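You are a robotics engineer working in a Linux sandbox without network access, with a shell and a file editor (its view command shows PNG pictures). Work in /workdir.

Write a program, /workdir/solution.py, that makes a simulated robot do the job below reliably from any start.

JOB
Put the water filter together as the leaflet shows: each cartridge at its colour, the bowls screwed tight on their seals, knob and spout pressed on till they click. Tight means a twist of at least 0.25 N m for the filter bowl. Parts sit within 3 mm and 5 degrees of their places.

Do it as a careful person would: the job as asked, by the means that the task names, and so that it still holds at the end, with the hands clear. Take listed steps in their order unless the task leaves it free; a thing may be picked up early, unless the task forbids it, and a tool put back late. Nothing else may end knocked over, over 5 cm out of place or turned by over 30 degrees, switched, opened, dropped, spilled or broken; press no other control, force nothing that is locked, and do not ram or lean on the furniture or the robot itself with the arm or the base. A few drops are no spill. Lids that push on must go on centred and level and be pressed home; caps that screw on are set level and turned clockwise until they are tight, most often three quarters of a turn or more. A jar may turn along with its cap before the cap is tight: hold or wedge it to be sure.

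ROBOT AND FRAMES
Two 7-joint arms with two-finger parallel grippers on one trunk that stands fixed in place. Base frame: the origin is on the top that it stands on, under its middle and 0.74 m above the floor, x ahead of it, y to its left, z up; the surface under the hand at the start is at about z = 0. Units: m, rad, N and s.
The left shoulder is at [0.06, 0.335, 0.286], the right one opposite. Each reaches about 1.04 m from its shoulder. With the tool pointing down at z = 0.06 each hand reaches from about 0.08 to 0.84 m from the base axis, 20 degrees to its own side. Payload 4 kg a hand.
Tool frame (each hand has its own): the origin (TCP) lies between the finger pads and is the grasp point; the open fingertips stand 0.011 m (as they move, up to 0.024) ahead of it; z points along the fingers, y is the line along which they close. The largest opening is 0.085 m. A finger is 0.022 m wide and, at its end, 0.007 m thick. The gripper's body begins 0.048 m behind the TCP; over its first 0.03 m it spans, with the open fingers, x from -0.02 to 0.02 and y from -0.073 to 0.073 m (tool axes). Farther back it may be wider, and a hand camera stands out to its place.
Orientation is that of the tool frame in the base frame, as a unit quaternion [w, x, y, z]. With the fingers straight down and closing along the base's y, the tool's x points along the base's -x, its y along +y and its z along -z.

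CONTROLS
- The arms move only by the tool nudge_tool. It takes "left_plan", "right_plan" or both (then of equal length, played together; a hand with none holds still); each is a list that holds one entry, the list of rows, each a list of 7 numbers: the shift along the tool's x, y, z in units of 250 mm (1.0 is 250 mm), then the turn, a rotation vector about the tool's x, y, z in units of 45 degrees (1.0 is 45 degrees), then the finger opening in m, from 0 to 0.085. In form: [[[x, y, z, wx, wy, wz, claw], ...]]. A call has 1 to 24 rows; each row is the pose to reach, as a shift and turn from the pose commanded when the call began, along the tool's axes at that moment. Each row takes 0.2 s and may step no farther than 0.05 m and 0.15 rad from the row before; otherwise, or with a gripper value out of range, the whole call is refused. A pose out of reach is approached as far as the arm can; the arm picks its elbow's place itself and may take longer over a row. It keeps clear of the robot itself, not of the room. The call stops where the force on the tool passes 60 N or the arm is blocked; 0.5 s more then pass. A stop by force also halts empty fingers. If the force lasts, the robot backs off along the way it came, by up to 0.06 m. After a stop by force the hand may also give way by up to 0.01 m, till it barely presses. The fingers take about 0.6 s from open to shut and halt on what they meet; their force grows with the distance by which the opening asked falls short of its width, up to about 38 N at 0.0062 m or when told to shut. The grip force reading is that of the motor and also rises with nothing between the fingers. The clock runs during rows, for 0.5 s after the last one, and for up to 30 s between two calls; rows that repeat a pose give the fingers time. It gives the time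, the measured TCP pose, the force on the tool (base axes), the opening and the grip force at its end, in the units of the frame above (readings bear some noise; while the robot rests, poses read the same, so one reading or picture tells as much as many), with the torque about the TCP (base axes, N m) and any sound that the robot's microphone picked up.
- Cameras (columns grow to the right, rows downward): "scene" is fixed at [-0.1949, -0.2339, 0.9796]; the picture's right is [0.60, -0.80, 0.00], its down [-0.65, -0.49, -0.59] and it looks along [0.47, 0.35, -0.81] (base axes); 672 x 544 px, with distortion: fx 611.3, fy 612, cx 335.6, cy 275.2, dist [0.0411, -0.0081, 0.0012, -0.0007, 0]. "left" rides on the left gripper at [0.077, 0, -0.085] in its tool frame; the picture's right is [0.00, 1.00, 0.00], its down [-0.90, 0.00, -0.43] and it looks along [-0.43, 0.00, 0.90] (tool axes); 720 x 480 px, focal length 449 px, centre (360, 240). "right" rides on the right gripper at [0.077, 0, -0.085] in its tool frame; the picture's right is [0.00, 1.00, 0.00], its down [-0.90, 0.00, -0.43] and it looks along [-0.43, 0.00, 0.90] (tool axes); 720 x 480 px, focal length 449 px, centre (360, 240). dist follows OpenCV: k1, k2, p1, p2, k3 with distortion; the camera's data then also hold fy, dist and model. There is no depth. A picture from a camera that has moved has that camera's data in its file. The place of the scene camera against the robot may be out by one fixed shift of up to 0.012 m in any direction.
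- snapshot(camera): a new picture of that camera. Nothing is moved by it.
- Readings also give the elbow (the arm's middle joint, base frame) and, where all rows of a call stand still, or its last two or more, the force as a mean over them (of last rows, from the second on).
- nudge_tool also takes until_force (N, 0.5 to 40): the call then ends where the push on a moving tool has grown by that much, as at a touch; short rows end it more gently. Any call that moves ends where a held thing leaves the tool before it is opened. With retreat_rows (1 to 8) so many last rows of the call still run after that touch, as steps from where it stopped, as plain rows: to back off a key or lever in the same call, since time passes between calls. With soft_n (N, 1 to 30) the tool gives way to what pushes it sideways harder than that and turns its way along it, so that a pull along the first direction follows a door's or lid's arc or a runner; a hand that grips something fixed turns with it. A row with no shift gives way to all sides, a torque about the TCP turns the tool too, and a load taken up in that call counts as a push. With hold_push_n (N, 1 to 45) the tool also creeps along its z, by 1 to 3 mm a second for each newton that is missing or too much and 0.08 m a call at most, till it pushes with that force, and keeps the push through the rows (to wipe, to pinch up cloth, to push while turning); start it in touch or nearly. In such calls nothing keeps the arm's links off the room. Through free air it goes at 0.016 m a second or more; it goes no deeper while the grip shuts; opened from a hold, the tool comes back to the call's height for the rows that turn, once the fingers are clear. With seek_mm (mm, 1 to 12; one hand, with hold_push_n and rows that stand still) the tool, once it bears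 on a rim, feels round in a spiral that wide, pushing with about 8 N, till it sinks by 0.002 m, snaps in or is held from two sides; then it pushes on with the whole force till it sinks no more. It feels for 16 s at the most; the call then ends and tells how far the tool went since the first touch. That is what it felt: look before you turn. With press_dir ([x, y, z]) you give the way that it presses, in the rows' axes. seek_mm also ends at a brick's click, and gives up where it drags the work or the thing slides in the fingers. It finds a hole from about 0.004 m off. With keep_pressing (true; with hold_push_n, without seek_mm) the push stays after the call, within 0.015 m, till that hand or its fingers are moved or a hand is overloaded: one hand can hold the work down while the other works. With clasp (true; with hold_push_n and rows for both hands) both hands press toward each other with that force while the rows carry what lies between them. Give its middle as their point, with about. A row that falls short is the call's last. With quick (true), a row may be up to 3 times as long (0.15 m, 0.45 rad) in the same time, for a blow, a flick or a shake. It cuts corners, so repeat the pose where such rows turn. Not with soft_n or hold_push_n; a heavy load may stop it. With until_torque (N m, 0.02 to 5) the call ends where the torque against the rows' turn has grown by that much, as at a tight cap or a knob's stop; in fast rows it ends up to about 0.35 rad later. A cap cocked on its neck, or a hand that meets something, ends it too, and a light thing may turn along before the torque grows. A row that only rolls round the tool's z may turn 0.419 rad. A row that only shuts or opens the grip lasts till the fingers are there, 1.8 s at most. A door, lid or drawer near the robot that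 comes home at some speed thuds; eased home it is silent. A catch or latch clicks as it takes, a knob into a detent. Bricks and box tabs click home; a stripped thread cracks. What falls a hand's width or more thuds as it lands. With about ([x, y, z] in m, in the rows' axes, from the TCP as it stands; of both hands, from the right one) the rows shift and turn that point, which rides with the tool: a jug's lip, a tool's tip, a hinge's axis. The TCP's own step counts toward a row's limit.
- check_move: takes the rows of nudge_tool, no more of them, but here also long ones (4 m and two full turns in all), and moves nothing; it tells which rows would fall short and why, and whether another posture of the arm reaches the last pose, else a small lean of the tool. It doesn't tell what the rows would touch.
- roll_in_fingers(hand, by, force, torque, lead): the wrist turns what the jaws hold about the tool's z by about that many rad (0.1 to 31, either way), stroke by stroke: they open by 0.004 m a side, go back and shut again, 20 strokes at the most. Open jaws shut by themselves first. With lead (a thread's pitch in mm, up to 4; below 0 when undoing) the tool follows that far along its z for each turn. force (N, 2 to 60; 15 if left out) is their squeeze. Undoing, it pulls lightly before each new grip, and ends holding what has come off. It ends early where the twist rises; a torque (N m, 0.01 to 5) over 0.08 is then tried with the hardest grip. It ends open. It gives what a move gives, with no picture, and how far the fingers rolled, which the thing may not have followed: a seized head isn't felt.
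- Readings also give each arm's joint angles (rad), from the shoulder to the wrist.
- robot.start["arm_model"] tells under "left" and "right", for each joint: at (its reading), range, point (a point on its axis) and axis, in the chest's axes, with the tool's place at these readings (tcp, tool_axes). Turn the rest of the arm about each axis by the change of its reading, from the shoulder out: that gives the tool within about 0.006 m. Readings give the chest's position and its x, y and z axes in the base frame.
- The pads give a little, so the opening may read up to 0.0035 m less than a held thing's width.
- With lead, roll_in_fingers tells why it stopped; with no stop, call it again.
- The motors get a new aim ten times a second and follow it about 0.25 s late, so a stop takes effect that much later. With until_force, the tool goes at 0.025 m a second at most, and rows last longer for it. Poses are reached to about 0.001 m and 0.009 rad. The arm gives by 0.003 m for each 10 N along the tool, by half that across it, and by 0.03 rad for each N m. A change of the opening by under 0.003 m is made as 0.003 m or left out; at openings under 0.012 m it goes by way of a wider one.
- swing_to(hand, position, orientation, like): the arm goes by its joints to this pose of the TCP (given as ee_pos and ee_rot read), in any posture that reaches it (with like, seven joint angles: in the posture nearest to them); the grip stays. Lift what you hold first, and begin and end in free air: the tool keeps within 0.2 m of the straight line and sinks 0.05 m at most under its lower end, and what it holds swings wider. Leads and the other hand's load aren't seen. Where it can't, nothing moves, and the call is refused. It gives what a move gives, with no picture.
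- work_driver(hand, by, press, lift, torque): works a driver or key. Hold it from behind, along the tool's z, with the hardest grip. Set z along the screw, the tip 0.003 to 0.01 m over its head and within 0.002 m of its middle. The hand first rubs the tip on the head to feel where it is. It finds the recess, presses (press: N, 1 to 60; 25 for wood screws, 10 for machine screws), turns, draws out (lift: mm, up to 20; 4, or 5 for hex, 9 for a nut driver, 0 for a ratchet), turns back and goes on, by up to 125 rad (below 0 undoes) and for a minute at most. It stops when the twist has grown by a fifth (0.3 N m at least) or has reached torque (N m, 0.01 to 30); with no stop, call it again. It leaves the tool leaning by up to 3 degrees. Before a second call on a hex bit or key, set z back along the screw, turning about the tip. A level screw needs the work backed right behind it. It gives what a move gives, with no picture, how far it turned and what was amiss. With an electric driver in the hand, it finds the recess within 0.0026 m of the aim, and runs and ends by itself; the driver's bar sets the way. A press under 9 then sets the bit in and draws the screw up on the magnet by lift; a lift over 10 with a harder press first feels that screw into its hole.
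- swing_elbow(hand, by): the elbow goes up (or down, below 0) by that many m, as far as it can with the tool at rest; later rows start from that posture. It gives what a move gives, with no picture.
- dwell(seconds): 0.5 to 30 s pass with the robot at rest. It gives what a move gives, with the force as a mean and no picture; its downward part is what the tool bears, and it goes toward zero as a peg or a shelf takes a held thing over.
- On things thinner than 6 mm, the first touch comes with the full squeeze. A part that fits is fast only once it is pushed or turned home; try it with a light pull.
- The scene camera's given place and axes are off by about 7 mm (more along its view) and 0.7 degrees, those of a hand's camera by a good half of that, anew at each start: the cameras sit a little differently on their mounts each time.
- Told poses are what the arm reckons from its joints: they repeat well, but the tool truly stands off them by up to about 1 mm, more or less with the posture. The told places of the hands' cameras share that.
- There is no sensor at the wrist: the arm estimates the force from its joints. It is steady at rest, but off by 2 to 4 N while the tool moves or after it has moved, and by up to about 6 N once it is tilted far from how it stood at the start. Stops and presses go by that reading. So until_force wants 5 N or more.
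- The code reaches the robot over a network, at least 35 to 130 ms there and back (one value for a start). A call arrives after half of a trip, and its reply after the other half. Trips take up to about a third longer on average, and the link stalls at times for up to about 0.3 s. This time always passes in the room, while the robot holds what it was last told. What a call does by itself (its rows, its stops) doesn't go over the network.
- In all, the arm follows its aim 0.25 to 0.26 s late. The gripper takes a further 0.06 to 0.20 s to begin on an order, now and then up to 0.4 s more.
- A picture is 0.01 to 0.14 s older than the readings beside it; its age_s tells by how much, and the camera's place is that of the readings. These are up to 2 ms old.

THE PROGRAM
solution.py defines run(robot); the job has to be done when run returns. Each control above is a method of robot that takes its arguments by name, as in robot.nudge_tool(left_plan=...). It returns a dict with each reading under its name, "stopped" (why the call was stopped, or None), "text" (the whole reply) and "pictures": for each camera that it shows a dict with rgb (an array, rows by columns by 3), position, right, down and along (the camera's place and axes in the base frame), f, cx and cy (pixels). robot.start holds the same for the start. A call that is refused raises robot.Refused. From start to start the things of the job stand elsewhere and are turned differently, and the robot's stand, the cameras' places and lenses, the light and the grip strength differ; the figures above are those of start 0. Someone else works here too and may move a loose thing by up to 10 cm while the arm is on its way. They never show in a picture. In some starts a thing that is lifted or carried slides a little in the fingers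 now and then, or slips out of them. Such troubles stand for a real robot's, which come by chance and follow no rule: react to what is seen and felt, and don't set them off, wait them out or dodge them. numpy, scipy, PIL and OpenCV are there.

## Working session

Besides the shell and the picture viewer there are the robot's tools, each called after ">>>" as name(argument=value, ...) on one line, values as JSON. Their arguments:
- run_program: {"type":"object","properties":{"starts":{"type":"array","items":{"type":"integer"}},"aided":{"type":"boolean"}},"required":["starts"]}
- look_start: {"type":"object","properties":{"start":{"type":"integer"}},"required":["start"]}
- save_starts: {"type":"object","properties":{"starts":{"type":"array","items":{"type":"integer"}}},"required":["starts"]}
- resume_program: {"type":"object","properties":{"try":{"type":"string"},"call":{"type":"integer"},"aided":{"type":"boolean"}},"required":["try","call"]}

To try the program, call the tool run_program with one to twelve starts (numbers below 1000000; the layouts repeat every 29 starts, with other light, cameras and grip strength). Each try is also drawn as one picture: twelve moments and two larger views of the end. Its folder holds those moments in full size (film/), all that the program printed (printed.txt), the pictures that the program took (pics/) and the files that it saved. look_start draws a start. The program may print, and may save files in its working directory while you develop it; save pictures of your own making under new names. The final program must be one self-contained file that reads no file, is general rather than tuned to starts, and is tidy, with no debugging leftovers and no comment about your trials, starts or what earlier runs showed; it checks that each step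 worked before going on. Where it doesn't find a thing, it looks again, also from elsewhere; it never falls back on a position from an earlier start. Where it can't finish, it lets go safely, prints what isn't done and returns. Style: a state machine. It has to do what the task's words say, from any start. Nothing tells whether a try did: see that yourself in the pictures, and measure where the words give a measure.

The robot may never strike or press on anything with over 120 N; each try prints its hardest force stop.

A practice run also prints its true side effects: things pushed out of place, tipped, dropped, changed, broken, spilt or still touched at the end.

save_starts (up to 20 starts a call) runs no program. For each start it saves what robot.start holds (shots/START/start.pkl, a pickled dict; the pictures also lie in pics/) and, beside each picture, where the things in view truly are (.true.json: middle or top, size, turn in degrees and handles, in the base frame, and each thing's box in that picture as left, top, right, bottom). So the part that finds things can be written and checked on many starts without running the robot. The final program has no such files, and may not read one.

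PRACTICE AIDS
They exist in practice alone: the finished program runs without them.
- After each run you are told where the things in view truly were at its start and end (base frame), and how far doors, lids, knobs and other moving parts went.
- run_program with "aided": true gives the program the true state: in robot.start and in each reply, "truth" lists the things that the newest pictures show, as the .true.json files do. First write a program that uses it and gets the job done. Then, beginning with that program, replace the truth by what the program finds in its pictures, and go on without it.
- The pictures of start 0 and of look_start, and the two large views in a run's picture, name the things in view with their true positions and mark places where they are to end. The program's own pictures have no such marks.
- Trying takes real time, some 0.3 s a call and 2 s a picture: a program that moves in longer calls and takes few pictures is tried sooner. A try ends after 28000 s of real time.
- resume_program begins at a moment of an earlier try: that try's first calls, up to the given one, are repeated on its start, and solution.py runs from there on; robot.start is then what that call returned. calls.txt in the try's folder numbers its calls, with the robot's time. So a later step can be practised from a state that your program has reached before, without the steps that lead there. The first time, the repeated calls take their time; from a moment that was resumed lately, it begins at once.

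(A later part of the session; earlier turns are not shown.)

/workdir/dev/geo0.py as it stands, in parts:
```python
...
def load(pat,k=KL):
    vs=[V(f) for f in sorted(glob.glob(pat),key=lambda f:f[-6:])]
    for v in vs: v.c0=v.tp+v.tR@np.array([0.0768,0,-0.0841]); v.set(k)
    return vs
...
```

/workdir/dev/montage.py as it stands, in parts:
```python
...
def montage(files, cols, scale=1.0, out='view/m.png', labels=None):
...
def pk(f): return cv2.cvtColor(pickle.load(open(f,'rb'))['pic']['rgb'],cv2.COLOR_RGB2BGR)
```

View /workdir/view/m.png

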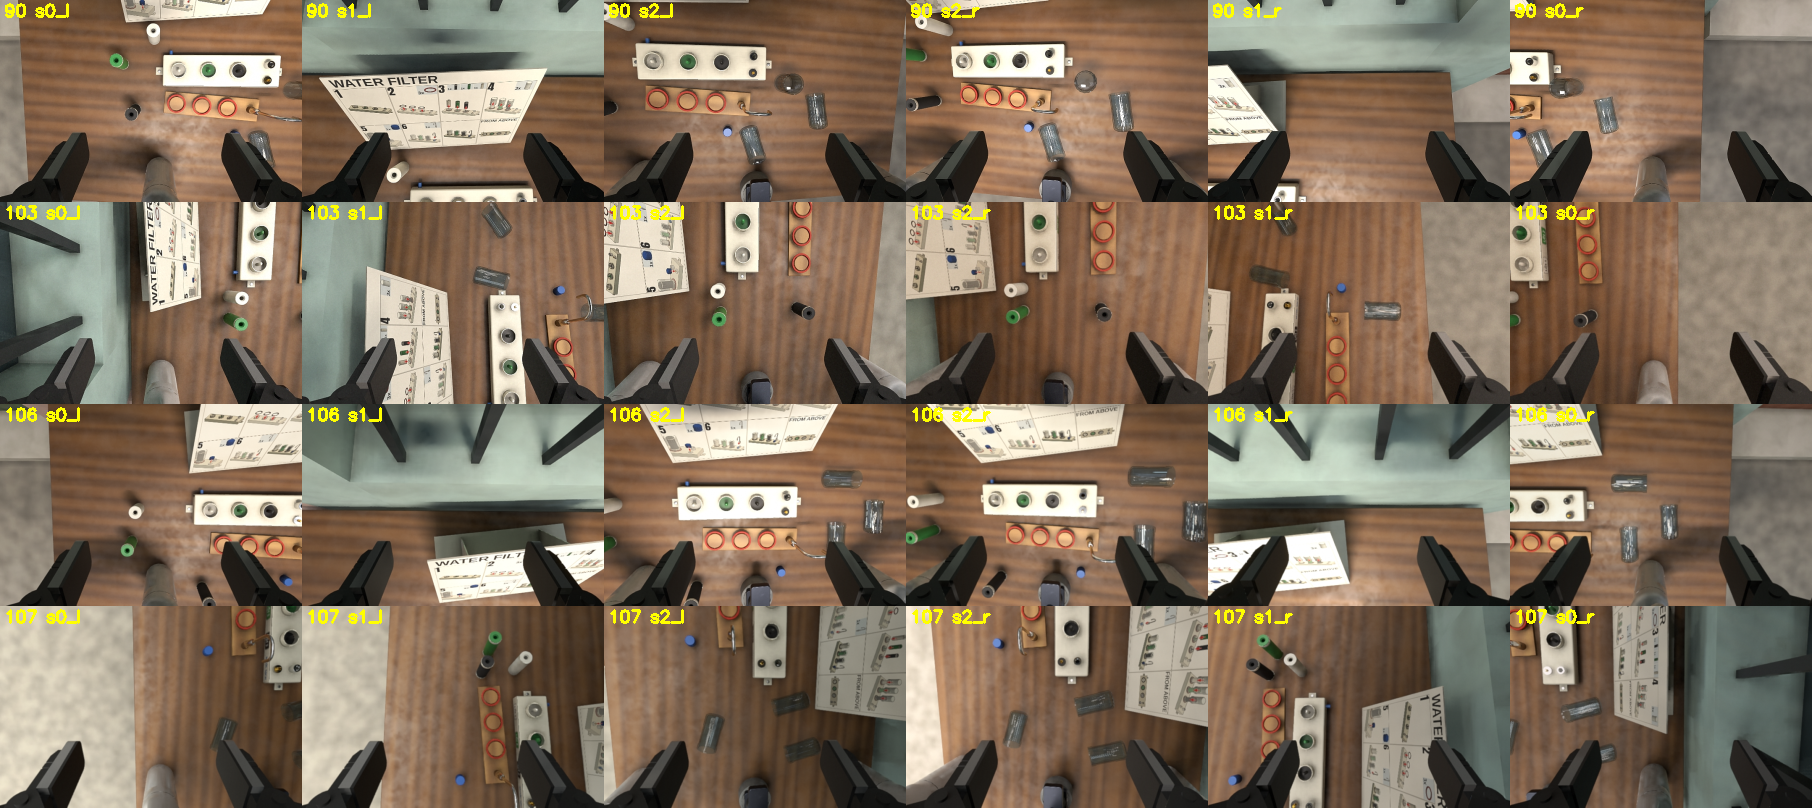

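```bash
cd /workdir; ls . src dev runs; cat src/00_head.py src/10_geometry.py
```

```text
.:
dev
pics
runs
shots
solution.py
src
start0
view

dev:
base.py
fake.py
geo0.py
k0.pkl
montage.py
t1.py
t2.py
t3.py
t4.py
t5.py
t6.py
x_common.py
x_knob_ok.py
x_run.py
x_seal_ok.py
xb.sh

runs:
003_start0
004_start0
005_start0
006_start0
007_start0
008_start29
009_start29
010_start58
011_start58
012_start58
013_start58
014_start58
015_start58
016_start58
017_start58
018_start58
019_start58
020_start58
021_start58
022_start58
023_start58
024_start58
025_start102
025_start103
025_start106
025_start107
025_start110
025_start111
025_start114
025_start115
025_start88
025_start90
025_start93
025_start97

src:
00_head.py
10_geometry.py
20_arm.py
"""Puts the water filter together: seals, cartridges, bowls, knob and spout, in the leaflet's order."""

import itertools
import math

import cv2
import numpy as np
from scipy.ndimage import map_coordinates
from scipy.optimize import least_squares
from scipy.spatial.transform import Rotation

# ---------------------------------------------------------------- geometry
# Poses are 4 x 4 matrices. Every helper takes stacks of its arguments too.

UP = np.array([0.0, 0.0, 1.0])
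DOWNWARD = np.diag([-1.0, 1.0, -1.0])
HANDS = ("left", "right")


class Setback(Exception):
    """A step did not work as planned; the job looks again and goes on."""


def norm(v):
    return np.linalg.norm(v, axis=-1)


def unit(v):
    v = np.asarray(v, float)
    return v / np.maximum(norm(v), 1e-12)[..., None]


def wrap(angle):
    return (angle + np.pi) % (2 * np.pi) - np.pi


def turn(vector):
    vector = np.asarray(vector, float)
    flat = Rotation.from_rotvec(vector.reshape(-1, 3)).as_matrix()
    return flat.reshape(vector.shape[:-1] + (3, 3))


def turn_vector(matrix):
    flat = Rotation.from_matrix(matrix.reshape(-1, 3, 3)).as_rotvec()
    return flat.reshape(matrix.shape[:-2] + (3,))


def spin(angle):
    return turn(np.multiply.outer(angle, UP))


def lean(angle):
    return turn(np.multiply.outer(angle, [0.0, 1.0, 0.0]))


def least_turn(a, b):
    """The smallest rotation vector that takes direction a to direction b."""
    cross = np.cross(a, b)
    angle = np.arctan2(norm(cross), np.sum(a * b, axis=-1))
    return unit(cross + [0.0, 1e-11, 0.0]) * angle[..., None]


def pose(position=(0.0, 0.0, 0.0), axes=np.eye(3)):
    position, axes = np.asarray(position, float), np.asarray(axes, float)
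    shape = np.broadcast_shapes(position.shape[:-1], axes.shape[:-2])
    out = np.zeros(shape + (4, 4))
    out[..., :3, :3], out[..., :3, 3], out[..., 3, 3] = axes, position, 1.0
    return out


def origin(frame):
    return frame[..., :3, 3]


def axis(frame, index=2):
    return frame[..., :3, index]


def heading(vector):
    return np.arctan2(vector[..., 1], vector[..., 0])


def slant(frame):
    """The angle between a frame's z axis and straight up."""
    return np.arccos(np.clip(frame[..., 2, 2], -1.0, 1.0))


def shifted(frame, shift):
    return pose(origin(frame) + shift, frame[..., :3, :3])


def raised(frame, height):
    return shifted(frame, np.multiply.outer(height, UP))


def carry(frame, points):
    """Points given in a frame, in the frame's parent."""
    points = np.asarray(points, float)
    if points.ndim == 1:
        return frame[..., :3, :3] @ points + origin(frame)
    return points @ np.swapaxes(frame[..., :3, :3], -1, -2) + origin(frame)[..., None, :]


def inverse(frame):
    return np.linalg.inv(frame)


def between(a, b, share):
    """Poses on the straight way from a to b."""
    share = np.asarray(share, float)[..., None]
    twist = turn_vector(np.swapaxes(a[..., :3, :3], -1, -2) @ b[..., :3, :3])
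    return pose(origin(a) + share * (origin(b) - origin(a)), a[..., :3, :3] @ turn(share * twist))


def apart(a, b):
    """The distance and the angle between two poses."""
    relative = inverse(a) @ b
    return norm(origin(relative)), norm(turn_vector(relative[..., :3, :3]))


class Rod:
    """A solid cylinder."""

    def __init__(self, a, b, radius):
        a, b = np.asarray(a, float), np.asarray(b, float)
        self.middle, self.axis, self.half, self.radius = (a + b) / 2, unit(b - a), norm(b - a) / 2, radius
        self.bound = math.hypot(self.half, radius)

    def distance(self, points):
        offset = points - self.middle
        along = offset @ self.axis
        side = np.sqrt(np.maximum(np.einsum("...i,...i", offset, offset) - along ** 2, 0.0)) - self.radius
        end = np.abs(along) - self.half
        return np.hypot(np.maximum(side, 0.0), np.maximum(end, 0.0)) + np.minimum(np.maximum(side, end), 0.0)


class Block:
    """A solid box between two corners given in a frame."""

    def __init__(self, frame, low, high):
        low, high = np.asarray(low, float), np.asarray(high, float)
        self.middle, self.axes, self.half = carry(frame, (low + high) / 2), frame[:3, :3], (high - low) / 2
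        self.bound = norm(self.half)

    def distance(self, points):
        over = np.abs((points - self.middle) @ self.axes) - self.half
        return norm(np.maximum(over, 0.0)) + np.minimum(over.max(axis=-1), 0.0)


def clearance(centres, radii, solids, care=0.06):
    """The least gap between sets of balls (..., n, 3) and the solids, counted up to care."""
    flat = centres.reshape(-1, 3)
    sizes = np.broadcast_to(radii, centres.shape[:-1]).ravel()
    gap = np.full(len(flat), care)
    square = np.einsum("ij,ij->i", flat, flat)
    for solid in solids:
        reach = solid.bound + care + sizes
        near = np.flatnonzero(square - 2 * flat @ solid.middle + solid.middle @ solid.middle < reach * reach)
        gap[near] = np.minimum(gap[near], solid.distance(flat[near]) - sizes[near])
    return gap.reshape(centres.shape[:-1]).min(axis=-1)
```

```bash
cd /workdir; cat src/20_arm.py
```

```text
# ---------------------------------------------------------------- the arms

FULL_OPENING = 0.085
WRIST_BACK = 0.3095
CAMERA_PLACE = np.array([0.0768, 0.0, -0.0845])
CAMERA_AXES = lean(-math.asin(0.43)) @ spin(np.pi / 2)
MAST = [Rod([0, 0, 0], [0, 0, 0.05], 0.052), Block(pose(), [-0.12, -0.03, 0.0], [0.05, 0.03, 0.13]),
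        Rod([-0.01, 0, 0.1], [-0.01, 0, 1.1], 0.035)]


def fingertip(opening):
    """How far the fingertips stand ahead of the TCP."""
    side = max(opening / 2 - 0.0049, 0.0)
    return min(math.sqrt(0.0571 ** 2 - side ** 2) - 0.032, 0.024)


def hand_balls(opening):
    """Balls (x, y, z, radius) that fill the hand and the wrist; those of the fingertips come first."""
    tip, half = fingertip(opening), opening / 2
    pairs = [(x, half + 0.0035, tip - back, 0.0037) for x in (-0.008, 0.008) for back in (0.0037, 0.014)]
    pairs += [(x, half + 0.007, tip - 0.027, 0.007) for x in (-0.005, 0.005)]
    pairs += [(0.0, half + 0.013, tip - 0.045, 0.016), (0.0, 0.033 + opening / 4, -0.062, 0.021),
              (0.0, 0.018, -0.069, 0.021), (0.0, 0.04, -0.095, 0.024), (0.052, 0.022, -0.17, 0.03)]
    balls = [(x, sign * y, z, r) for x, y, z, r in pairs for sign in (-1, 1)]
    balls += [(0.085, 0.0, -0.1, 0.028), (0.0, 0.0, -0.115, 0.042)]
    balls += [(0.0, 0.0, -back, 0.048) for back in (0.155, 0.205, 0.255, WRIST_BACK)]
    return np.array(balls)


class Chain:
    """The kinematics of one arm, for many postures at once."""

    def __init__(self, model, chest):
        self.rest = np.array(model["at"])
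        self.low, self.high = np.array(model["range"]).T
        self.points = carry(chest, model["point"])
        self.axes = unit(np.array(model["axis"]) @ chest[:3, :3].T)
        self.tool = chest @ pose(model["tcp"], np.array(model["tool_axes"]).T)
        self.shoulder = np.append(self.points[0, :2], self.points[1, 2])
        self.cross = np.swapaxes(np.cross(self.axes[:, None], np.eye(3)), 1, 2)

    def forward(self, joints):
        """The tool's poses, and the joints' points and axes."""
        change = joints - self.rest
        sines, cosines = np.sin(change)[..., None, None], np.cos(change)[..., None, None]
        turns = np.eye(3) + sines * self.cross + (1 - cosines) * (self.cross @ self.cross)
        points, axes = np.empty((2, len(joints), 7, 3))
        rotation, shift = np.eye(3), np.zeros(3)
        for j in range(7):
            points[:, j], axes[:, j] = rotation @ self.points[j] + shift, rotation @ self.axes[j]
            rotation = rotation @ turns[:, j]
            shift = points[:, j] - rotation @ self.points[j]
        return pose(shift, rotation) @ self.tool, points, axes

    def step(self, joints, goals, damping, pull=None):
        """One least-motion step toward the goals, and the error before it."""
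        tool, points, axes = self.forward(joints)
        twist = turn_vector(goals[:, :3, :3] @ np.swapaxes(tool[:, :3, :3], 1, 2))
        error = np.concatenate([origin(goals) - origin(tool), 0.3 * twist], axis=1)
        moves = np.concatenate([np.cross(axes, origin(tool)[:, None] - points), 0.3 * axes], axis=2)
        free = np.zeros_like(joints) if pull is None else pull
        wanted = error - np.einsum("kj,kji->ki", free, moves)
        gram = np.swapaxes(moves, 1, 2) @ moves + damping ** 2 * np.eye(6)
        change = free + (moves @ np.linalg.solve(gram, wanted[..., None]))[..., 0]
        return joints + change / np.maximum(np.abs(change).max(axis=1, keepdims=True) / 0.5, 1.0), norm(error)

    def solve(self, goals):
        """Elbow-up postures for tool poses, and the room left to their joints (negative out of reach)."""
        wrist = origin(goals) - WRIST_BACK * axis(goals)
        joints = np.tile([0.0, 0.4, 0.0, 1.7, 0.0, 1.0, 0.0], (len(goals), 1))
        joints[:, 0] = heading(wrist - self.shoulder) * np.sign(self.axes[0, 2])
        for count in range(26):
            tool, _, axes = self.forward(joints)
            upright = turn(least_turn(axis(tool), axis(goals)))
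            roll = turn_vector(goals[:, :3, :3] @ np.swapaxes(upright @ tool[:, :3, :3], 1, 2))
            sense = np.sum(axes[:, 6] * axis(tool), axis=1)
            joints[:, 6] = wrap(joints[:, 6] + sense * np.sum(roll * axis(goals), axis=1))
            pull = -0.5 * joints * np.eye(7)[2] if count < 20 else None
            joints, error = self.step(joints, goals, 0.03 if count < 12 else 0.008, pull)
        return joints, np.where(error < 0.001, self.room(joints), -1.0)

    def follow(self, joints, paths):
        """The postures that the arm takes along paths (k, n, 4, 4), and how far it falls short."""
        joints = np.broadcast_to(joints, (len(paths), 7))
        postures, short = np.empty(paths.shape[:2] + (7,)), np.empty(paths.shape[:2])
        for i in range(paths.shape[1]):
            for _ in range(3):
                joints, short[:, i] = self.step(joints, paths[:, i], 0.004)
            postures[:, i] = joints
        return postures, short

    def room(self, joints):
        """How far, in rad, postures are from the nearest end of a joint or from a stretched arm."""
        ends = np.minimum(joints - self.low, self.high - joints).min(axis=-1)
        return np.minimum(ends, (joints[..., 3] - 0.15) / 2)

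    def link_balls(self, joints):
        """The centres of balls that fill the upper arm and the forearm."""
        points = self.forward(joints.reshape(-1, 7))[1]
        shares = np.linspace(0.25, 1.0, 5)[:, None]
        links = [points[:, a, None] + shares * (points[:, b, None] - points[:, a, None]) for a, b in ((1, 3), (3, 5))]
        return np.concatenate(links, axis=1).reshape(joints.shape[:-1] + (10, 3))

    def pedestal(self):
        return Rod(self.shoulder * [1, 1, 0], self.shoulder + 0.05 * UP, 0.052)

    def solids(self, joints):
        tool, points, _ = (part[0] for part in self.forward(joints[None]))
        return [self.pedestal(), Rod(points[1], points[3] + 0.05 * unit(points[3] - points[1]), 0.058),
                Rod(points[3], points[5] + 0.04 * unit(points[5] - points[3]), 0.055),
                Rod(points[5], carry(tool, [0, 0, -0.15]), 0.05),
                Block(tool, [-0.04, -0.075, -0.2], [0.11, 0.075, 0.02])]

    def arcs(self, start, goal, long_roll, progress):
        """Poses from start to goal whose wrist circles the shoulder, rolling the short or the long way."""
        wrists = [origin(end) - WRIST_BACK * axis(end) - self.shoulder for end in (start, goal)]
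        bearings, radii = [heading(w) for w in wrists], [norm(w[:2]) for w in wrists]
        first, last = (spin(-bearing) @ end[:3, :3] for bearing, end in zip(bearings, (start, goal)))
        swing = least_turn(first[:, 2], last[:, 2])
        roll = turn_vector((turn(swing) @ first).T @ last)[2]
        roll -= long_roll * math.copysign(2 * np.pi, roll)
        bearing = bearings[0] + progress * wrap(bearings[1] - bearings[0])
        axes = spin(bearing) @ turn(np.multiply.outer(progress, swing)) @ first @ spin(progress * roll)
        radius = radii[0] + progress * (radii[1] - radii[0])
        places = self.shoulder + radius[..., None] * axis(spin(bearing), 0) + WRIST_BACK * axis(axes)
        places[..., 2] = start[2, 3] + progress * (goal[2, 3] - start[2, 3])
        return pose(places, axes)


class Arm:
    """One arm of the robot: its readings and its moves."""

    def __init__(self, rig, name):
        start = rig.reading
        self.rig, self.name = rig, name
        self.chain = Chain(start["arm_model"][name], pose(start["chest position"], np.array(start["chest axes"]).T))
        self.opening = FULL_OPENING
        self.load = np.zeros((0, 4))

    def read(self, quantity):
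        return np.array(self.rig.reading[f"{self.name}_{quantity}"], float)

    @property
    def tool(self):
        return pose(self.read("ee_pos"), Rotation.from_quat(np.roll(self.read("ee_rot"), -1)).as_matrix())

    @property
    def joints(self):
        return self.read("joint angles")

    @property
    def width(self):
        return float(self.read("grip_width"))

    @property
    def squeeze(self):
        return float(self.read("finger_force"))

    @property
    def other(self):
        return self.rig.arms[HANDS[1 - HANDS.index(self.name)]]

    def rows(self, poses):
        relative = inverse(self.tool) @ poses
        twists = turn_vector(relative[:, :3, :3])
        for i in range(1, len(twists)):
            around = twists[i] - 2 * np.pi * unit(twists[i])
            if norm(around - twists[i - 1]) < norm(twists[i] - twists[i - 1]):
                twists[i] = around
        table = np.column_stack([origin(relative) / 0.25, twists / (np.pi / 4), np.full(len(poses), self.opening)])
        return {f"{self.name}_plan": [table.tolist()]}

    def command(self, control, **arguments):
        try:
            reply = getattr(self.rig.robot, control)(**arguments)
        except self.rig.robot.Refused as refusal:
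            raise Setback(f"{control} was refused: {refusal}") from None
        if "left_ee_pos" in reply:
            self.rig.reading = reply
        return reply

    def nudge(self, poses, **options):
        return self.command("nudge_tool", **self.rows(poses), **options)

    def grip(self, opening, rows=1):
        self.opening = float(np.clip(opening, 0.0, FULL_OPENING))
        return self.nudge(np.tile(self.tool, (rows, 1, 1)))

    def play(self, path, step=0.045, twist=0.135, **options):
        """Goes along a path in even rows; returns the reply of the last call."""
        path = np.concatenate([self.tool[None], path])
        lengths, angles = apart(path[:-1], path[1:])
        clock = np.append(0.0, np.cumsum(np.maximum(np.maximum(lengths / step, angles / twist), 1e-6)))
        count = math.ceil(clock[-1])
        where = np.interp(np.arange(1, count + 1) * clock[-1] / count, clock, np.arange(len(path)))
        index = np.minimum(where.astype(int), len(path) - 2)
        poses = between(path[index], path[index + 1], where - index)
        for chunk in np.array_split(poses, math.ceil(count / 22)):
            reply = self.nudge(chunk, **options)
            if reply["stopped"] or "out of reach" in reply["text"]:
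                break
        return reply

    def slide(self, goal, step=0.03, **options):
        return self.play(goal[None], step, 0.1, **options)

    def arrive(self, reply, goal, slack=0.006):
        if reply["stopped"]:
            raise Setback(f"the {self.name} hand was stopped: {reply['stopped']}")
        distance, angle = apart(self.tool, goal)
        if distance > slack or angle > 0.04:
            raise Setback(f"the {self.name} hand fell short by {distance:.3f} m and {angle:.2f} rad")

    def hand_gap(self, tools, solids, opening=None, load=None):
        """The gap that the hand and its load keep to the solids and to the robot's fixed parts."""
        balls = np.vstack([hand_balls(self.opening if opening is None else opening),
                           self.load if load is None else load])
        fixed = MAST + [arm.chain.pedestal() for arm in self.rig.arms.values()]
        return clearance(carry(tools, balls[:, :3]), balls[:, 3], solids + fixed)

    def link_gap(self, postures, solids):
        return clearance(self.chain.link_balls(postures), 0.055, solids + MAST + [self.other.chain.pedestal()])

    def passable(self, path):
        """Whether the robot itself expects to get along the path."""
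        picks = np.unique(np.linspace(0, len(path) - 1, 22).round().astype(int))
        return "fall short" not in self.command("check_move", **self.rows(path[picks]))["text"]

    def routes(self, start, joints, goal, solids):
        """Yields clear paths from start to goal with their last postures, the lowest first."""
        solids = solids + self.other.chain.solids(self.other.joints)
        clock = np.linspace(0.0, 1.0, 45)
        hump = np.clip(np.minimum(clock, 1 - clock) / 0.2, 0.0, 1.0)
        progress = np.array([np.clip((clock - a) / (1 - a - b), 0.0, 1.0)
                             for a, b in ((0, 0), (0.2, 0), (0, 0.2), (0.2, 0.2))])
        flat = np.concatenate([self.chain.arcs(start, goal, long_roll, progress) for long_roll in (0, 1)])
        ends = self.hand_gap(np.stack([start, goal]), solids) - 0.002
        away = [norm(origin(flat) - origin(end)) for end in (start, goal)]
        least_room = min(0.05, self.chain.room(joints) - 0.02)
        for climb in (0.0, 0.03, 0.06, 0.1, 0.15, 0.21, 0.28, 0.36):
            rise = hump * np.maximum(min(start[2, 3], goal[2, 3]) + climb - flat[..., 2, 3], 0.0)
            paths = raised(flat, rise)
            needed = np.minimum(0.022, np.minimum(*(end + 0.15 * np.maximum(far, rise - 0.08)
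                                                    for end, far in zip(ends, away))))
            paths = paths[(self.hand_gap(paths, solids) >= needed).all(axis=1)]
            if not len(paths):
                continue
            postures, short = self.chain.follow(joints, paths)
            good = (short.max(axis=1) < 0.002) & (self.chain.room(postures).min(axis=1) > least_room)
            good &= np.abs(np.diff(postures, axis=1)).max(axis=(1, 2)) < 0.6
            good &= self.link_gap(postures, solids).min(axis=1) > 0.005
            effort = np.abs(np.diff(postures, axis=1)).sum(axis=(1, 2))
            for k in sorted(np.flatnonzero(good), key=lambda k: effort[k])[:2]:
                yield paths[k], postures[k, -1]

    def travel(self, goal, solids, step=0.045):
        """Takes the hand to a pose through free air; False, with nothing moved, if there is no way."""
        for path, _ in itertools.islice(self.routes(self.tool, self.joints, goal, solids), 5):
            if self.passable(path):
                self.arrive(self.play(path, step), goal, 0.012)
                return True
        return False

    def swing(self, goal, posture):
        x, y, z, w = Rotation.from_matrix(goal[:3, :3]).as_quat().tolist()
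        reply = self.command("swing_to", hand=self.name, position=origin(goal).tolist(),
                             orientation=[w, x, y, z], like=posture.tolist())
        self.arrive(reply, goal)


class Rig:
    """The robot with its latest reading."""

    def __init__(self, robot):
        self.robot, self.reading = robot, robot.start
        self.arms = {name: Arm(self, name) for name in HANDS}
```

```bash
cd /workdir; cat dev/fake.py dev/montage.py dev/x_common.py dev/xb.sh dev/x_run.py; cat dev/geo0.py
```

```text
import pickle,sys,glob,time
def lib(parts=None):
    ns={'__name__':'lib'}
    import types
    m=types.ModuleType('lib'); sys.modules['lib']=m
    for f in sorted(glob.glob('/workdir/src/[0-9]*.py')):
        exec(compile(open(f).read(),f,'exec'),m.__dict__)
    return m
class Fake:
    class Refused(Exception): pass
    def __init__(s,i): s.start=pickle.load(open(f'/workdir/shots/{i}/start.pkl','rb'))
import sys, numpy as np, cv2
def montage(files, cols, scale=1.0, out='view/m.png', labels=None):
    ims=[cv2.imread(f) if isinstance(f,str) else f for f in files]
    ims=[cv2.resize(i,None,fx=scale,fy=scale,interpolation=cv2.INTER_AREA if scale<1 else cv2.INTER_CUBIC) for i in ims]
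    h=max(i.shape[0] for i in ims); w=max(i.shape[1] for i in ims)
    rows=(len(ims)+cols-1)//cols
    M=np.zeros((rows*h,cols*w,3),np.uint8)
    for k,i in enumerate(ims):
        r,c=divmod(k,cols); M[r*h:r*h+i.shape[0],c*w:c*w+i.shape[1]]=i
        if labels: cv2.putText(M,str(labels[k]),(c*w+4,r*h+16),0,0.55,(0,255,255),2)
    cv2.imwrite(out,M)
import pickle,glob
def pk(f): return cv2.cvtColor(pickle.load(open(f,'rb'))['pic']['rgb'],cv2.COLOR_RGB2BGR)
import pickle
A=np.array; D=np.radians
def rep(a,r,tag=''):
    if r is None: r=a.rig.reading
    h=a.name
    extra=[l.split(';')[0][:300] if l.startswith('stopped in') else l[:400] for l in r['text'].split('\n') if not l.startswith(('left_','right_','chest','clock','left joints','right joints'))]
    print('%6.1f'%r['clock'],tag,(origin(a.tool)*1000).round(1).tolist(),'F',r[h+'_contact_force'],'T',r[h+'_torque'],'w',r[h+'_grip_width'],r[h+'_finger_force'],'q7',r[h+'_joint angles'][6],extra or '')
    return r
def snap(a,name,cam=None):
    r=a.rig.robot.snapshot(camera=cam or a.name); p=r['pictures'][cam or a.name]
    pickle.dump(dict(pic=p,truth=r.get('truth'),last={k:v for k,v in a.rig.reading.items() if k not in('pictures',)}),open(name+'_%s00.pkl'%a.name[0],'wb'))
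    return r
def truth(a,name,near=None):
    r=a.rig.robot.snapshot(camera=a.name)
    print('     truth',[(t['name'][:5],t['centre'],t['yaw'],t['tilt']) for t in r.get('truth',[]) if name in t['name'] and norm(A(t['centre'])-origin(a.tool))<0.13])
def fine(a,T):
    r=a.slide(T)
    for _ in range(2):
        d,w=apart(a.tool,T)
        if r['stopped'] or (d<0.0005 and w<0.005): break
        r=a.slide(T)
    return r
def go(a,T,S):
    if not a.travel(T,S): print('NO ROUTE',origin(T)); raise SystemExit
def down(p,yaw,tilt=0): return pose(p,spin(D(yaw))@lean(D(tilt))@DOWNWARD)
def parkx(a,S):
    go(a,down([0.42,0.36*(1 if a.name=='left' else -1),0.62],180,45),S)
LEAF=Block(pose([0.627,0.27,0],spin(D(-97))),[-.21,-.06,0],[.21,.06,.265])
SP=Rod([0.255,0.06,0],[0.255,0.06,0.165],0.045)
def camera_pose(eye,target,up):
    along=unit(np.array(target,float)-eye); right=unit(np.cross(along,up))
    return pose(eye,np.stack([right,np.cross(along,right),along],-1))@inverse(pose(CAMERA_PLACE,CAMERA_AXES))
cd /workdir; cat src/00_head.py src/10_geometry.py src/20_arm.py dev/x_common.py dev/x_run.py > solution.py
def run(robot):
    rig=Rig(robot); L,R=rig.arms['left'],rig.arms['right']
    S=[Block(pose(),[0.1,-1,0],[1.2,1,0.27])]
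    V=lambda a,k:(lambda s:camera_pose(*[((.36,s*.33,.62),(.3,s*.36,0)),((.6,s*.22,.6),(.7,s*.2,0)),((.36,s*.08,.58),(.28,0,0))][k],[1,0,0]))(1 if a is L else -1)
    order=sorted([L,R],key=lambda a:-abs(a.tool[1,3]))
    for a in order: go(a,V(a,0),S)
    for a in order: snap(a,'s0')
    for a in order:
        for k in (1,2): go(a,V(a,k),S); snap(a,'s%d'%k)
        if a is order[0]: go(a,V(a,0),S)
    pickle.dump({k:v for k,v in robot.start.items() if k!='pictures'},open('start.pkl','wb'))
import sys,glob,pickle,numpy as np,cv2
sys.path.insert(0,'/workdir/dev')
from base import *
from scipy.ndimage import map_coordinates
from scipy.optimize import least_squares
class V:
    def __init__(s,f):
        d=pickle.load(open(f,'rb')); p=d['pic']; s.name=f[-7:-4]; s.h='left' if s.name[0]=='l' else 'right'
        s.rgb=p['rgb']; s.c0=p['position']; R=np.array([p['right'],p['down'],p['along']]).T; u,_,w=np.linalg.svd(R); s.R0=u@w; s.f=p['f']; s.cx=p['cx']; s.cy=p['cy']
        s.tp=np.array(d['last'][s.h+'_ee_pos']); s.tR=Rq(d['last'][s.h+'_ee_rot']); s.last=d['last']
        s.g=cv2.GaussianBlur(s.rgb.astype(np.float32),(0,0),0.7)
        s.set(np.zeros(7))
    def set(s,k):
        s.c=s.c0+s.R0@k[:3]; s.R=s.R0@Rv(k[3:6]); s.ff=s.f*(1+k[6])
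    def proj(s,X):
        Y=(X-s.c)@s.R; return np.stack([Y[...,0]/Y[...,2]*s.ff+s.cx-0.5,Y[...,1]/Y[...,2]*s.ff+s.cy-0.5],-1)
    def ray(s,u,v): return unit(s.R@np.array([(u+.5-s.cx)/s.ff,(v+.5-s.cy)/s.ff,1]))
    def onz(s,u,v,z): d=s.ray(u,v); return s.c+d*(z-s.c[2])/d[2]
def circ(c,r,n=48):
    a=np.arange(n)*2*np.pi/n; e=np.stack([np.cos(a),np.sin(a),0*a],1); t=np.stack([-np.sin(a),np.cos(a),0*a],1)
    return np.asarray(c)+r*e,e
def finger(uv): return (uv[:,1]>285)&((uv[:,0]<215)|(uv[:,0]>500))
def measure(v,X,E,reach,sign,chan=None):
    T=np.cross([0,0,1.],E)
    uv=v.proj(X); t=v.proj(X+T*1e-4)-uv; t/=np.linalg.norm(t,axis=1)[:,None]; n=np.stack([t[:,1],-t[:,0]],1)
    n*=np.sign(((v.proj(X+E*1e-4)-uv)*n).sum(1))[:,None]
    s=np.arange(-reach-1,reach+1.01,0.5); P=uv[:,None,None]+s[None,:,None,None]*n[:,None,None]+np.array([-1,0,1.])[None,None,:,None]*t[:,None,None]
    img=v.g.mean(2) if chan is None else v.g@np.array(chan,np.float32)
    pr=map_coordinates(img,[P[...,1],P[...,0]],order=1,mode='nearest').mean(2)
    g=(pr[:,2:]-pr[:,:-2]); g=g*sign if sign else np.abs(g); ss=s[1:-1]
    k=np.clip(g.argmax(1),1,len(ss)-2); i=np.arange(len(k)); a,b,c=g[i,k-1],g[i,k],g[i,k+1]
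    off=ss[k]+0.5*np.clip(0.5*(a-c)/np.minimum(a-2*b+c,-1e-6),-1,1)
    ok=(b>5)&(b>=a)&(b>=c)&~finger(uv)&(uv[:,0]>4)&(uv[:,0]<715)&(uv[:,1]>4)&(uv[:,1]<475)
    return uv+off[:,None]*n,n,ok
def draw(v,pts,sc=2,base=None):
    im=cv2.resize(cv2.cvtColor(v.rgb,cv2.COLOR_RGB2BGR),None,fx=sc,fy=sc,interpolation=cv2.INTER_CUBIC)
    for X in pts:
        for u in v.proj(X):
            if np.all(np.abs(u)<2000): cv2.circle(im,(int(round((u[0]+.5)*sc-.5)),int(round((u[1]+.5)*sc-.5))),1,(255,0,255),-1)
    return im
def tri(obs):
    A=np.zeros((3,3));b=np.zeros(3)
    for v,u,w in obs:
        d=v.ray(u,w);M=np.eye(3)-np.outer(d,d);A+=M;b+=M@v.c
    return np.linalg.solve(A,b)
KL=np.array([0.0003,0.0046,-0.0053,-0.0036,0.0019,-0.0034,0])
def load(pat,k=KL):
    vs=[V(f) for f in sorted(glob.glob(pat),key=lambda f:f[-6:])]
    for v in vs: v.c0=v.tp+v.tR@np.array([0.0768,0,-0.0841]); v.set(k)
    return vs
def fitc(vs,c,sign,chan=None,side=0,fixxy=False,reaches=(4,3,2,2),fixz=False):
    c=np.array(c,float)/1000
    for reach in reaches:
        M=[]
        for v in vs:
            X,E=circ(c[:3],c[3],72); uv,n,ok=measure(v,X,E,reach,sign,chan)
            if side: ok&=(((v.c-X)*E).sum(1)*side>0)
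            M.append((v,E[ok],uv[ok],n[ok]))
        w=np.array([1e5*fixxy+5,1e5*fixxy+5,5+1e5*fixz,5]); c0=c.copy()
        r=least_squares(lambda c:np.concatenate([((v.proj(c[:3]+c[3]*E)-uv)*n).sum(1) for v,E,uv,n in M]+[(c-c0)*w]),c,loss='cauchy',f_scale=0.5,x_scale=1e-3); c=r.x
    return (c*1000).round(2),len(r.fun),np.median(np.abs(r.fun)).round(2)
def rect(v,o,a,b,ra,rb,res=0.0002,grid=0.01):
    """picture of the plane o + s a + t b"""
    s=np.arange(ra[0],ra[1],res); t=np.arange(rb[1],rb[0],-res)
    uv=v.proj(np.asarray(o)+s[None,:,None]*np.asarray(a)+t[:,None,None]*np.asarray(b)).astype(np.float32)
    im=cv2.remap(cv2.cvtColor(v.rgb,cv2.COLOR_RGB2BGR),uv[...,0],uv[...,1],cv2.INTER_CUBIC)
    for x in np.arange(np.ceil(ra[0]/grid),ra[1]/grid):
        for y in np.arange(np.ceil(rb[0]/grid),rb[1]/grid):
            cv2.circle(im,(int(round((x*grid-ra[0])/res)),int(round((rb[1]-y*grid)/res))),2 if (x==0 or y==0) else 1,(255,255,0),-1)
    return im
```

```bash
cd /workdir; cat > dev/m1.py <<'E'
import sys; sys.path.insert(0,'dev')
from montage import *
fs=['runs/025_start%d/%s00.pkl'%(s,n) for s,n in [(88,'s0_l'),(88,'s0_r'),(114,'s0_l'),(114,'s0_r')]]
montage([pk(f) for f in fs],2,1.0,'view/m.png',[f[9:] for f in fs])
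E
python dev/m1.py; python - <<'E'
import pickle
d=pickle.load(open('/workdir/runs/025_start88/s0_l00.pkl','rb'))
print({k:(v if k!='rgb' else v.shape) for k,v in d['pic'].items()})
for t in d['truth']: print(t)
E
ls runs/003_start0 runs/004_start0 runs/005_start0 runs/009_start29 runs/018_start58 runs/02[0-4]*58 | tr '\n' ' '
```

```text
{'position': array([0.3603, 0.3295, 0.619 ]), 'right': array([ 9.00e-04, -9.99e-01, -4.65e-02]), 'down': array([-0.9954, -0.0053,  0.0952]), 'along': array([-0.0953,  0.0462, -0.9944]), 'f': 448.7, 'cx': 360.0, 'cy': 240.0, 'age_s': 0.037, 'rgb': (480, 720, 3)}
{'name': 'rubber seal', 'centre': [0.261, 0.2, 0.023], 'size': [0.059, 0.058, 0.005], 'yaw': -100.0, 'tilt': 0, 'foot_top_z': [0.02, 0.025]}
{'name': 'white cartridge', 'centre': [0.448, 0.344, 0.052], 'size': [0.036, 0.034, 0.104], 'yaw': 166.0, 'tilt': 0, 'foot_top_z': [0.0, 0.104]}
{'name': 'rubber seal', 'centre': [0.247, 0.121, 0.023], 'size': [0.059, 0.058, 0.005], 'yaw': -100.0, 'tilt': 0, 'foot_top_z': [0.02, 0.025]}
{'name': 'green cartridge', 'centre': [0.421, 0.448, 0.052], 'size': [0.036, 0.034, 0.104], 'yaw': -64.0, 'tilt': 0, 'foot_top_z': [0.0, 0.104]}
{'name': 'rubber seal', 'centre': [0.234, 0.042, 0.023], 'size': [0.059, 0.058, 0.005], 'yaw': -100.0, 'tilt': 0, 'foot_top_z': [0.02, 0.025]}
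{'name': 'black cartridge', 'centre': [0.338, 0.38, 0.052], 'size': [0.036, 0.034, 0.104], 'yaw': -111.0, 'tilt': 0, 'foot_top_z': [0.0, 0.104]}
{'name': 'filter bowl', 'centre': [0.242, -0.243, 0.028], 'size': [0.058, 0.057, 0.107], 'yaw': -123.0, 'tilt': 90, 'foot_top_z': [0.0, 0.057]}
{'name': 'filter bowl', 'centre': [0.529, -0.096, 0.028], 'size': [0.058, 0.057, 0.107], 'yaw': -104.0, 'tilt': 90, 'foot_top_z': [0.0, 0.057]}
{'name': 'filter bowl', 'centre': [0.424, -0.234, 0.028], 'size': [0.058, 0.057, 0.107], 'yaw': -99.0, 'tilt': 90, 'foot_top_z': [0.0, 0.057]}
{'name': 'spout', 'centre': [0.216, -0.061, 0.086], 'size': [0.017, 0.074, 0.151], 'yaw': -10.0, 'tilt': 2, 'foot_top_z': [0.009, 0.163]}
{'name': 'tap knob', 'centre': [0.119, -0.104, 0.013], 'size': [0.028, 0.028, 0.025], 'yaw': -70.0, 'tilt': 0, 'foot_top_z': [0.0, 0.025]}
runs/003_start0: bowl0.pkl bowl1.pkl bowl2.pkl calls.txt film film.png head0.pkl head1.pkl head2.pkl leaf0.pkl leaf1.pkl pics printed.txt solution.py  runs/004_start0: J.pkl board_l11.pkl board_l12.pkl board_l13.pkl board_l14.pkl board_l15.pkl calls.txt cart_l16.pkl cart_l17.pkl film film.png head_l00.pkl head_l01.pkl head_l02.pkl head_l03.pkl head_l04.pkl head_l05.pkl head_l06.pkl head_l07.pkl head_l08.pkl head_l09.pkl head_l10.pkl pics printed.txt solution.py spout_r18.pkl spout_r19.pkl  runs/005_start0: calls.txt cartA0_l00.pkl cartA1_l00.pkl cartA2_l00.pkl cartC0_l00.pkl cartC1_l00.pkl cartC2_l00.pkl cartD0_l00.pkl cartD1_l00.pkl cartD2_l00.pkl cartF0_l00.pkl cartF1_l00.pkl cartF2_l00.pkl film film.png fing00_l00.pkl fing34_l00.pkl fing58_l00.pkl fing85_l00.pkl pics printed.txt sealA0_l00.pkl sealA1_l00.pkl sealA2_l00.pkl sealB0_l00.pkl sealB1_l00.pkl sealB2_l00.pkl sealC0_l00.pkl sealC1_l00.pkl sealC2_l00.pkl sealD0_l00.pkl sealD1_l00.pkl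 sealD2_l00.pkl sealE0_l00.pkl sealE1_l00.pkl sealE2_l00.pkl sealF0_l00.pkl sealF1_l00.pkl sealF2_l00.pkl solution.py  runs/009_start29: bowlC_r00.pkl bowlD_r00.pkl bowlE_r00.pkl calls.txt cartC0_l00.pkl cartC1_l00.pkl cartC2_l00.pkl film film.png pics printed.txt sealC0_l00.pkl sealC1_r00.pkl sealC2_r00.pkl sealD0_l00.pkl sealD1_r00.pkl sealD2_r00.pkl sealE0_l00.pkl sealE1_r00.pkl sealE2_r00.pkl solution.py  runs/018_start58: bowlC_r00.pkl bowlD_r00.pkl calls.txt film film.png pics printed.txt solution.py  runs/020_start58: calls.txt film film.png pics printed.txt solution.py  runs/021_start58: calls.txt film film.png knobA_r00.pkl knobB_r00.pkl knobC_r00.pkl knobD_r00.pkl pics printed.txt solution.py spoutA_r00.pkl spoutB_r00.pkl spoutC_r00.pkl spoutD_r00.pkl  runs/022_start58: calls.txt film film.png mast0_r00.pkl pics printed.txt solution.py spoutE_r00.pkl  runs/023_start58: calls.txt film film.png knobA2_r00.pkl knobA_r00.pkl knobB_r00.pkl knobC_r00.pkl knobD_r00.pkl mast0_r00.pkl mast1_r00.pkl mast2_r00.pkl mast3_r00.pkl pics printed.txt solution.py  runs/024_start58: calls.txt film film.png knobE_r00.pkl knobF_r00.pkl pics printed.txt solution.py 
```

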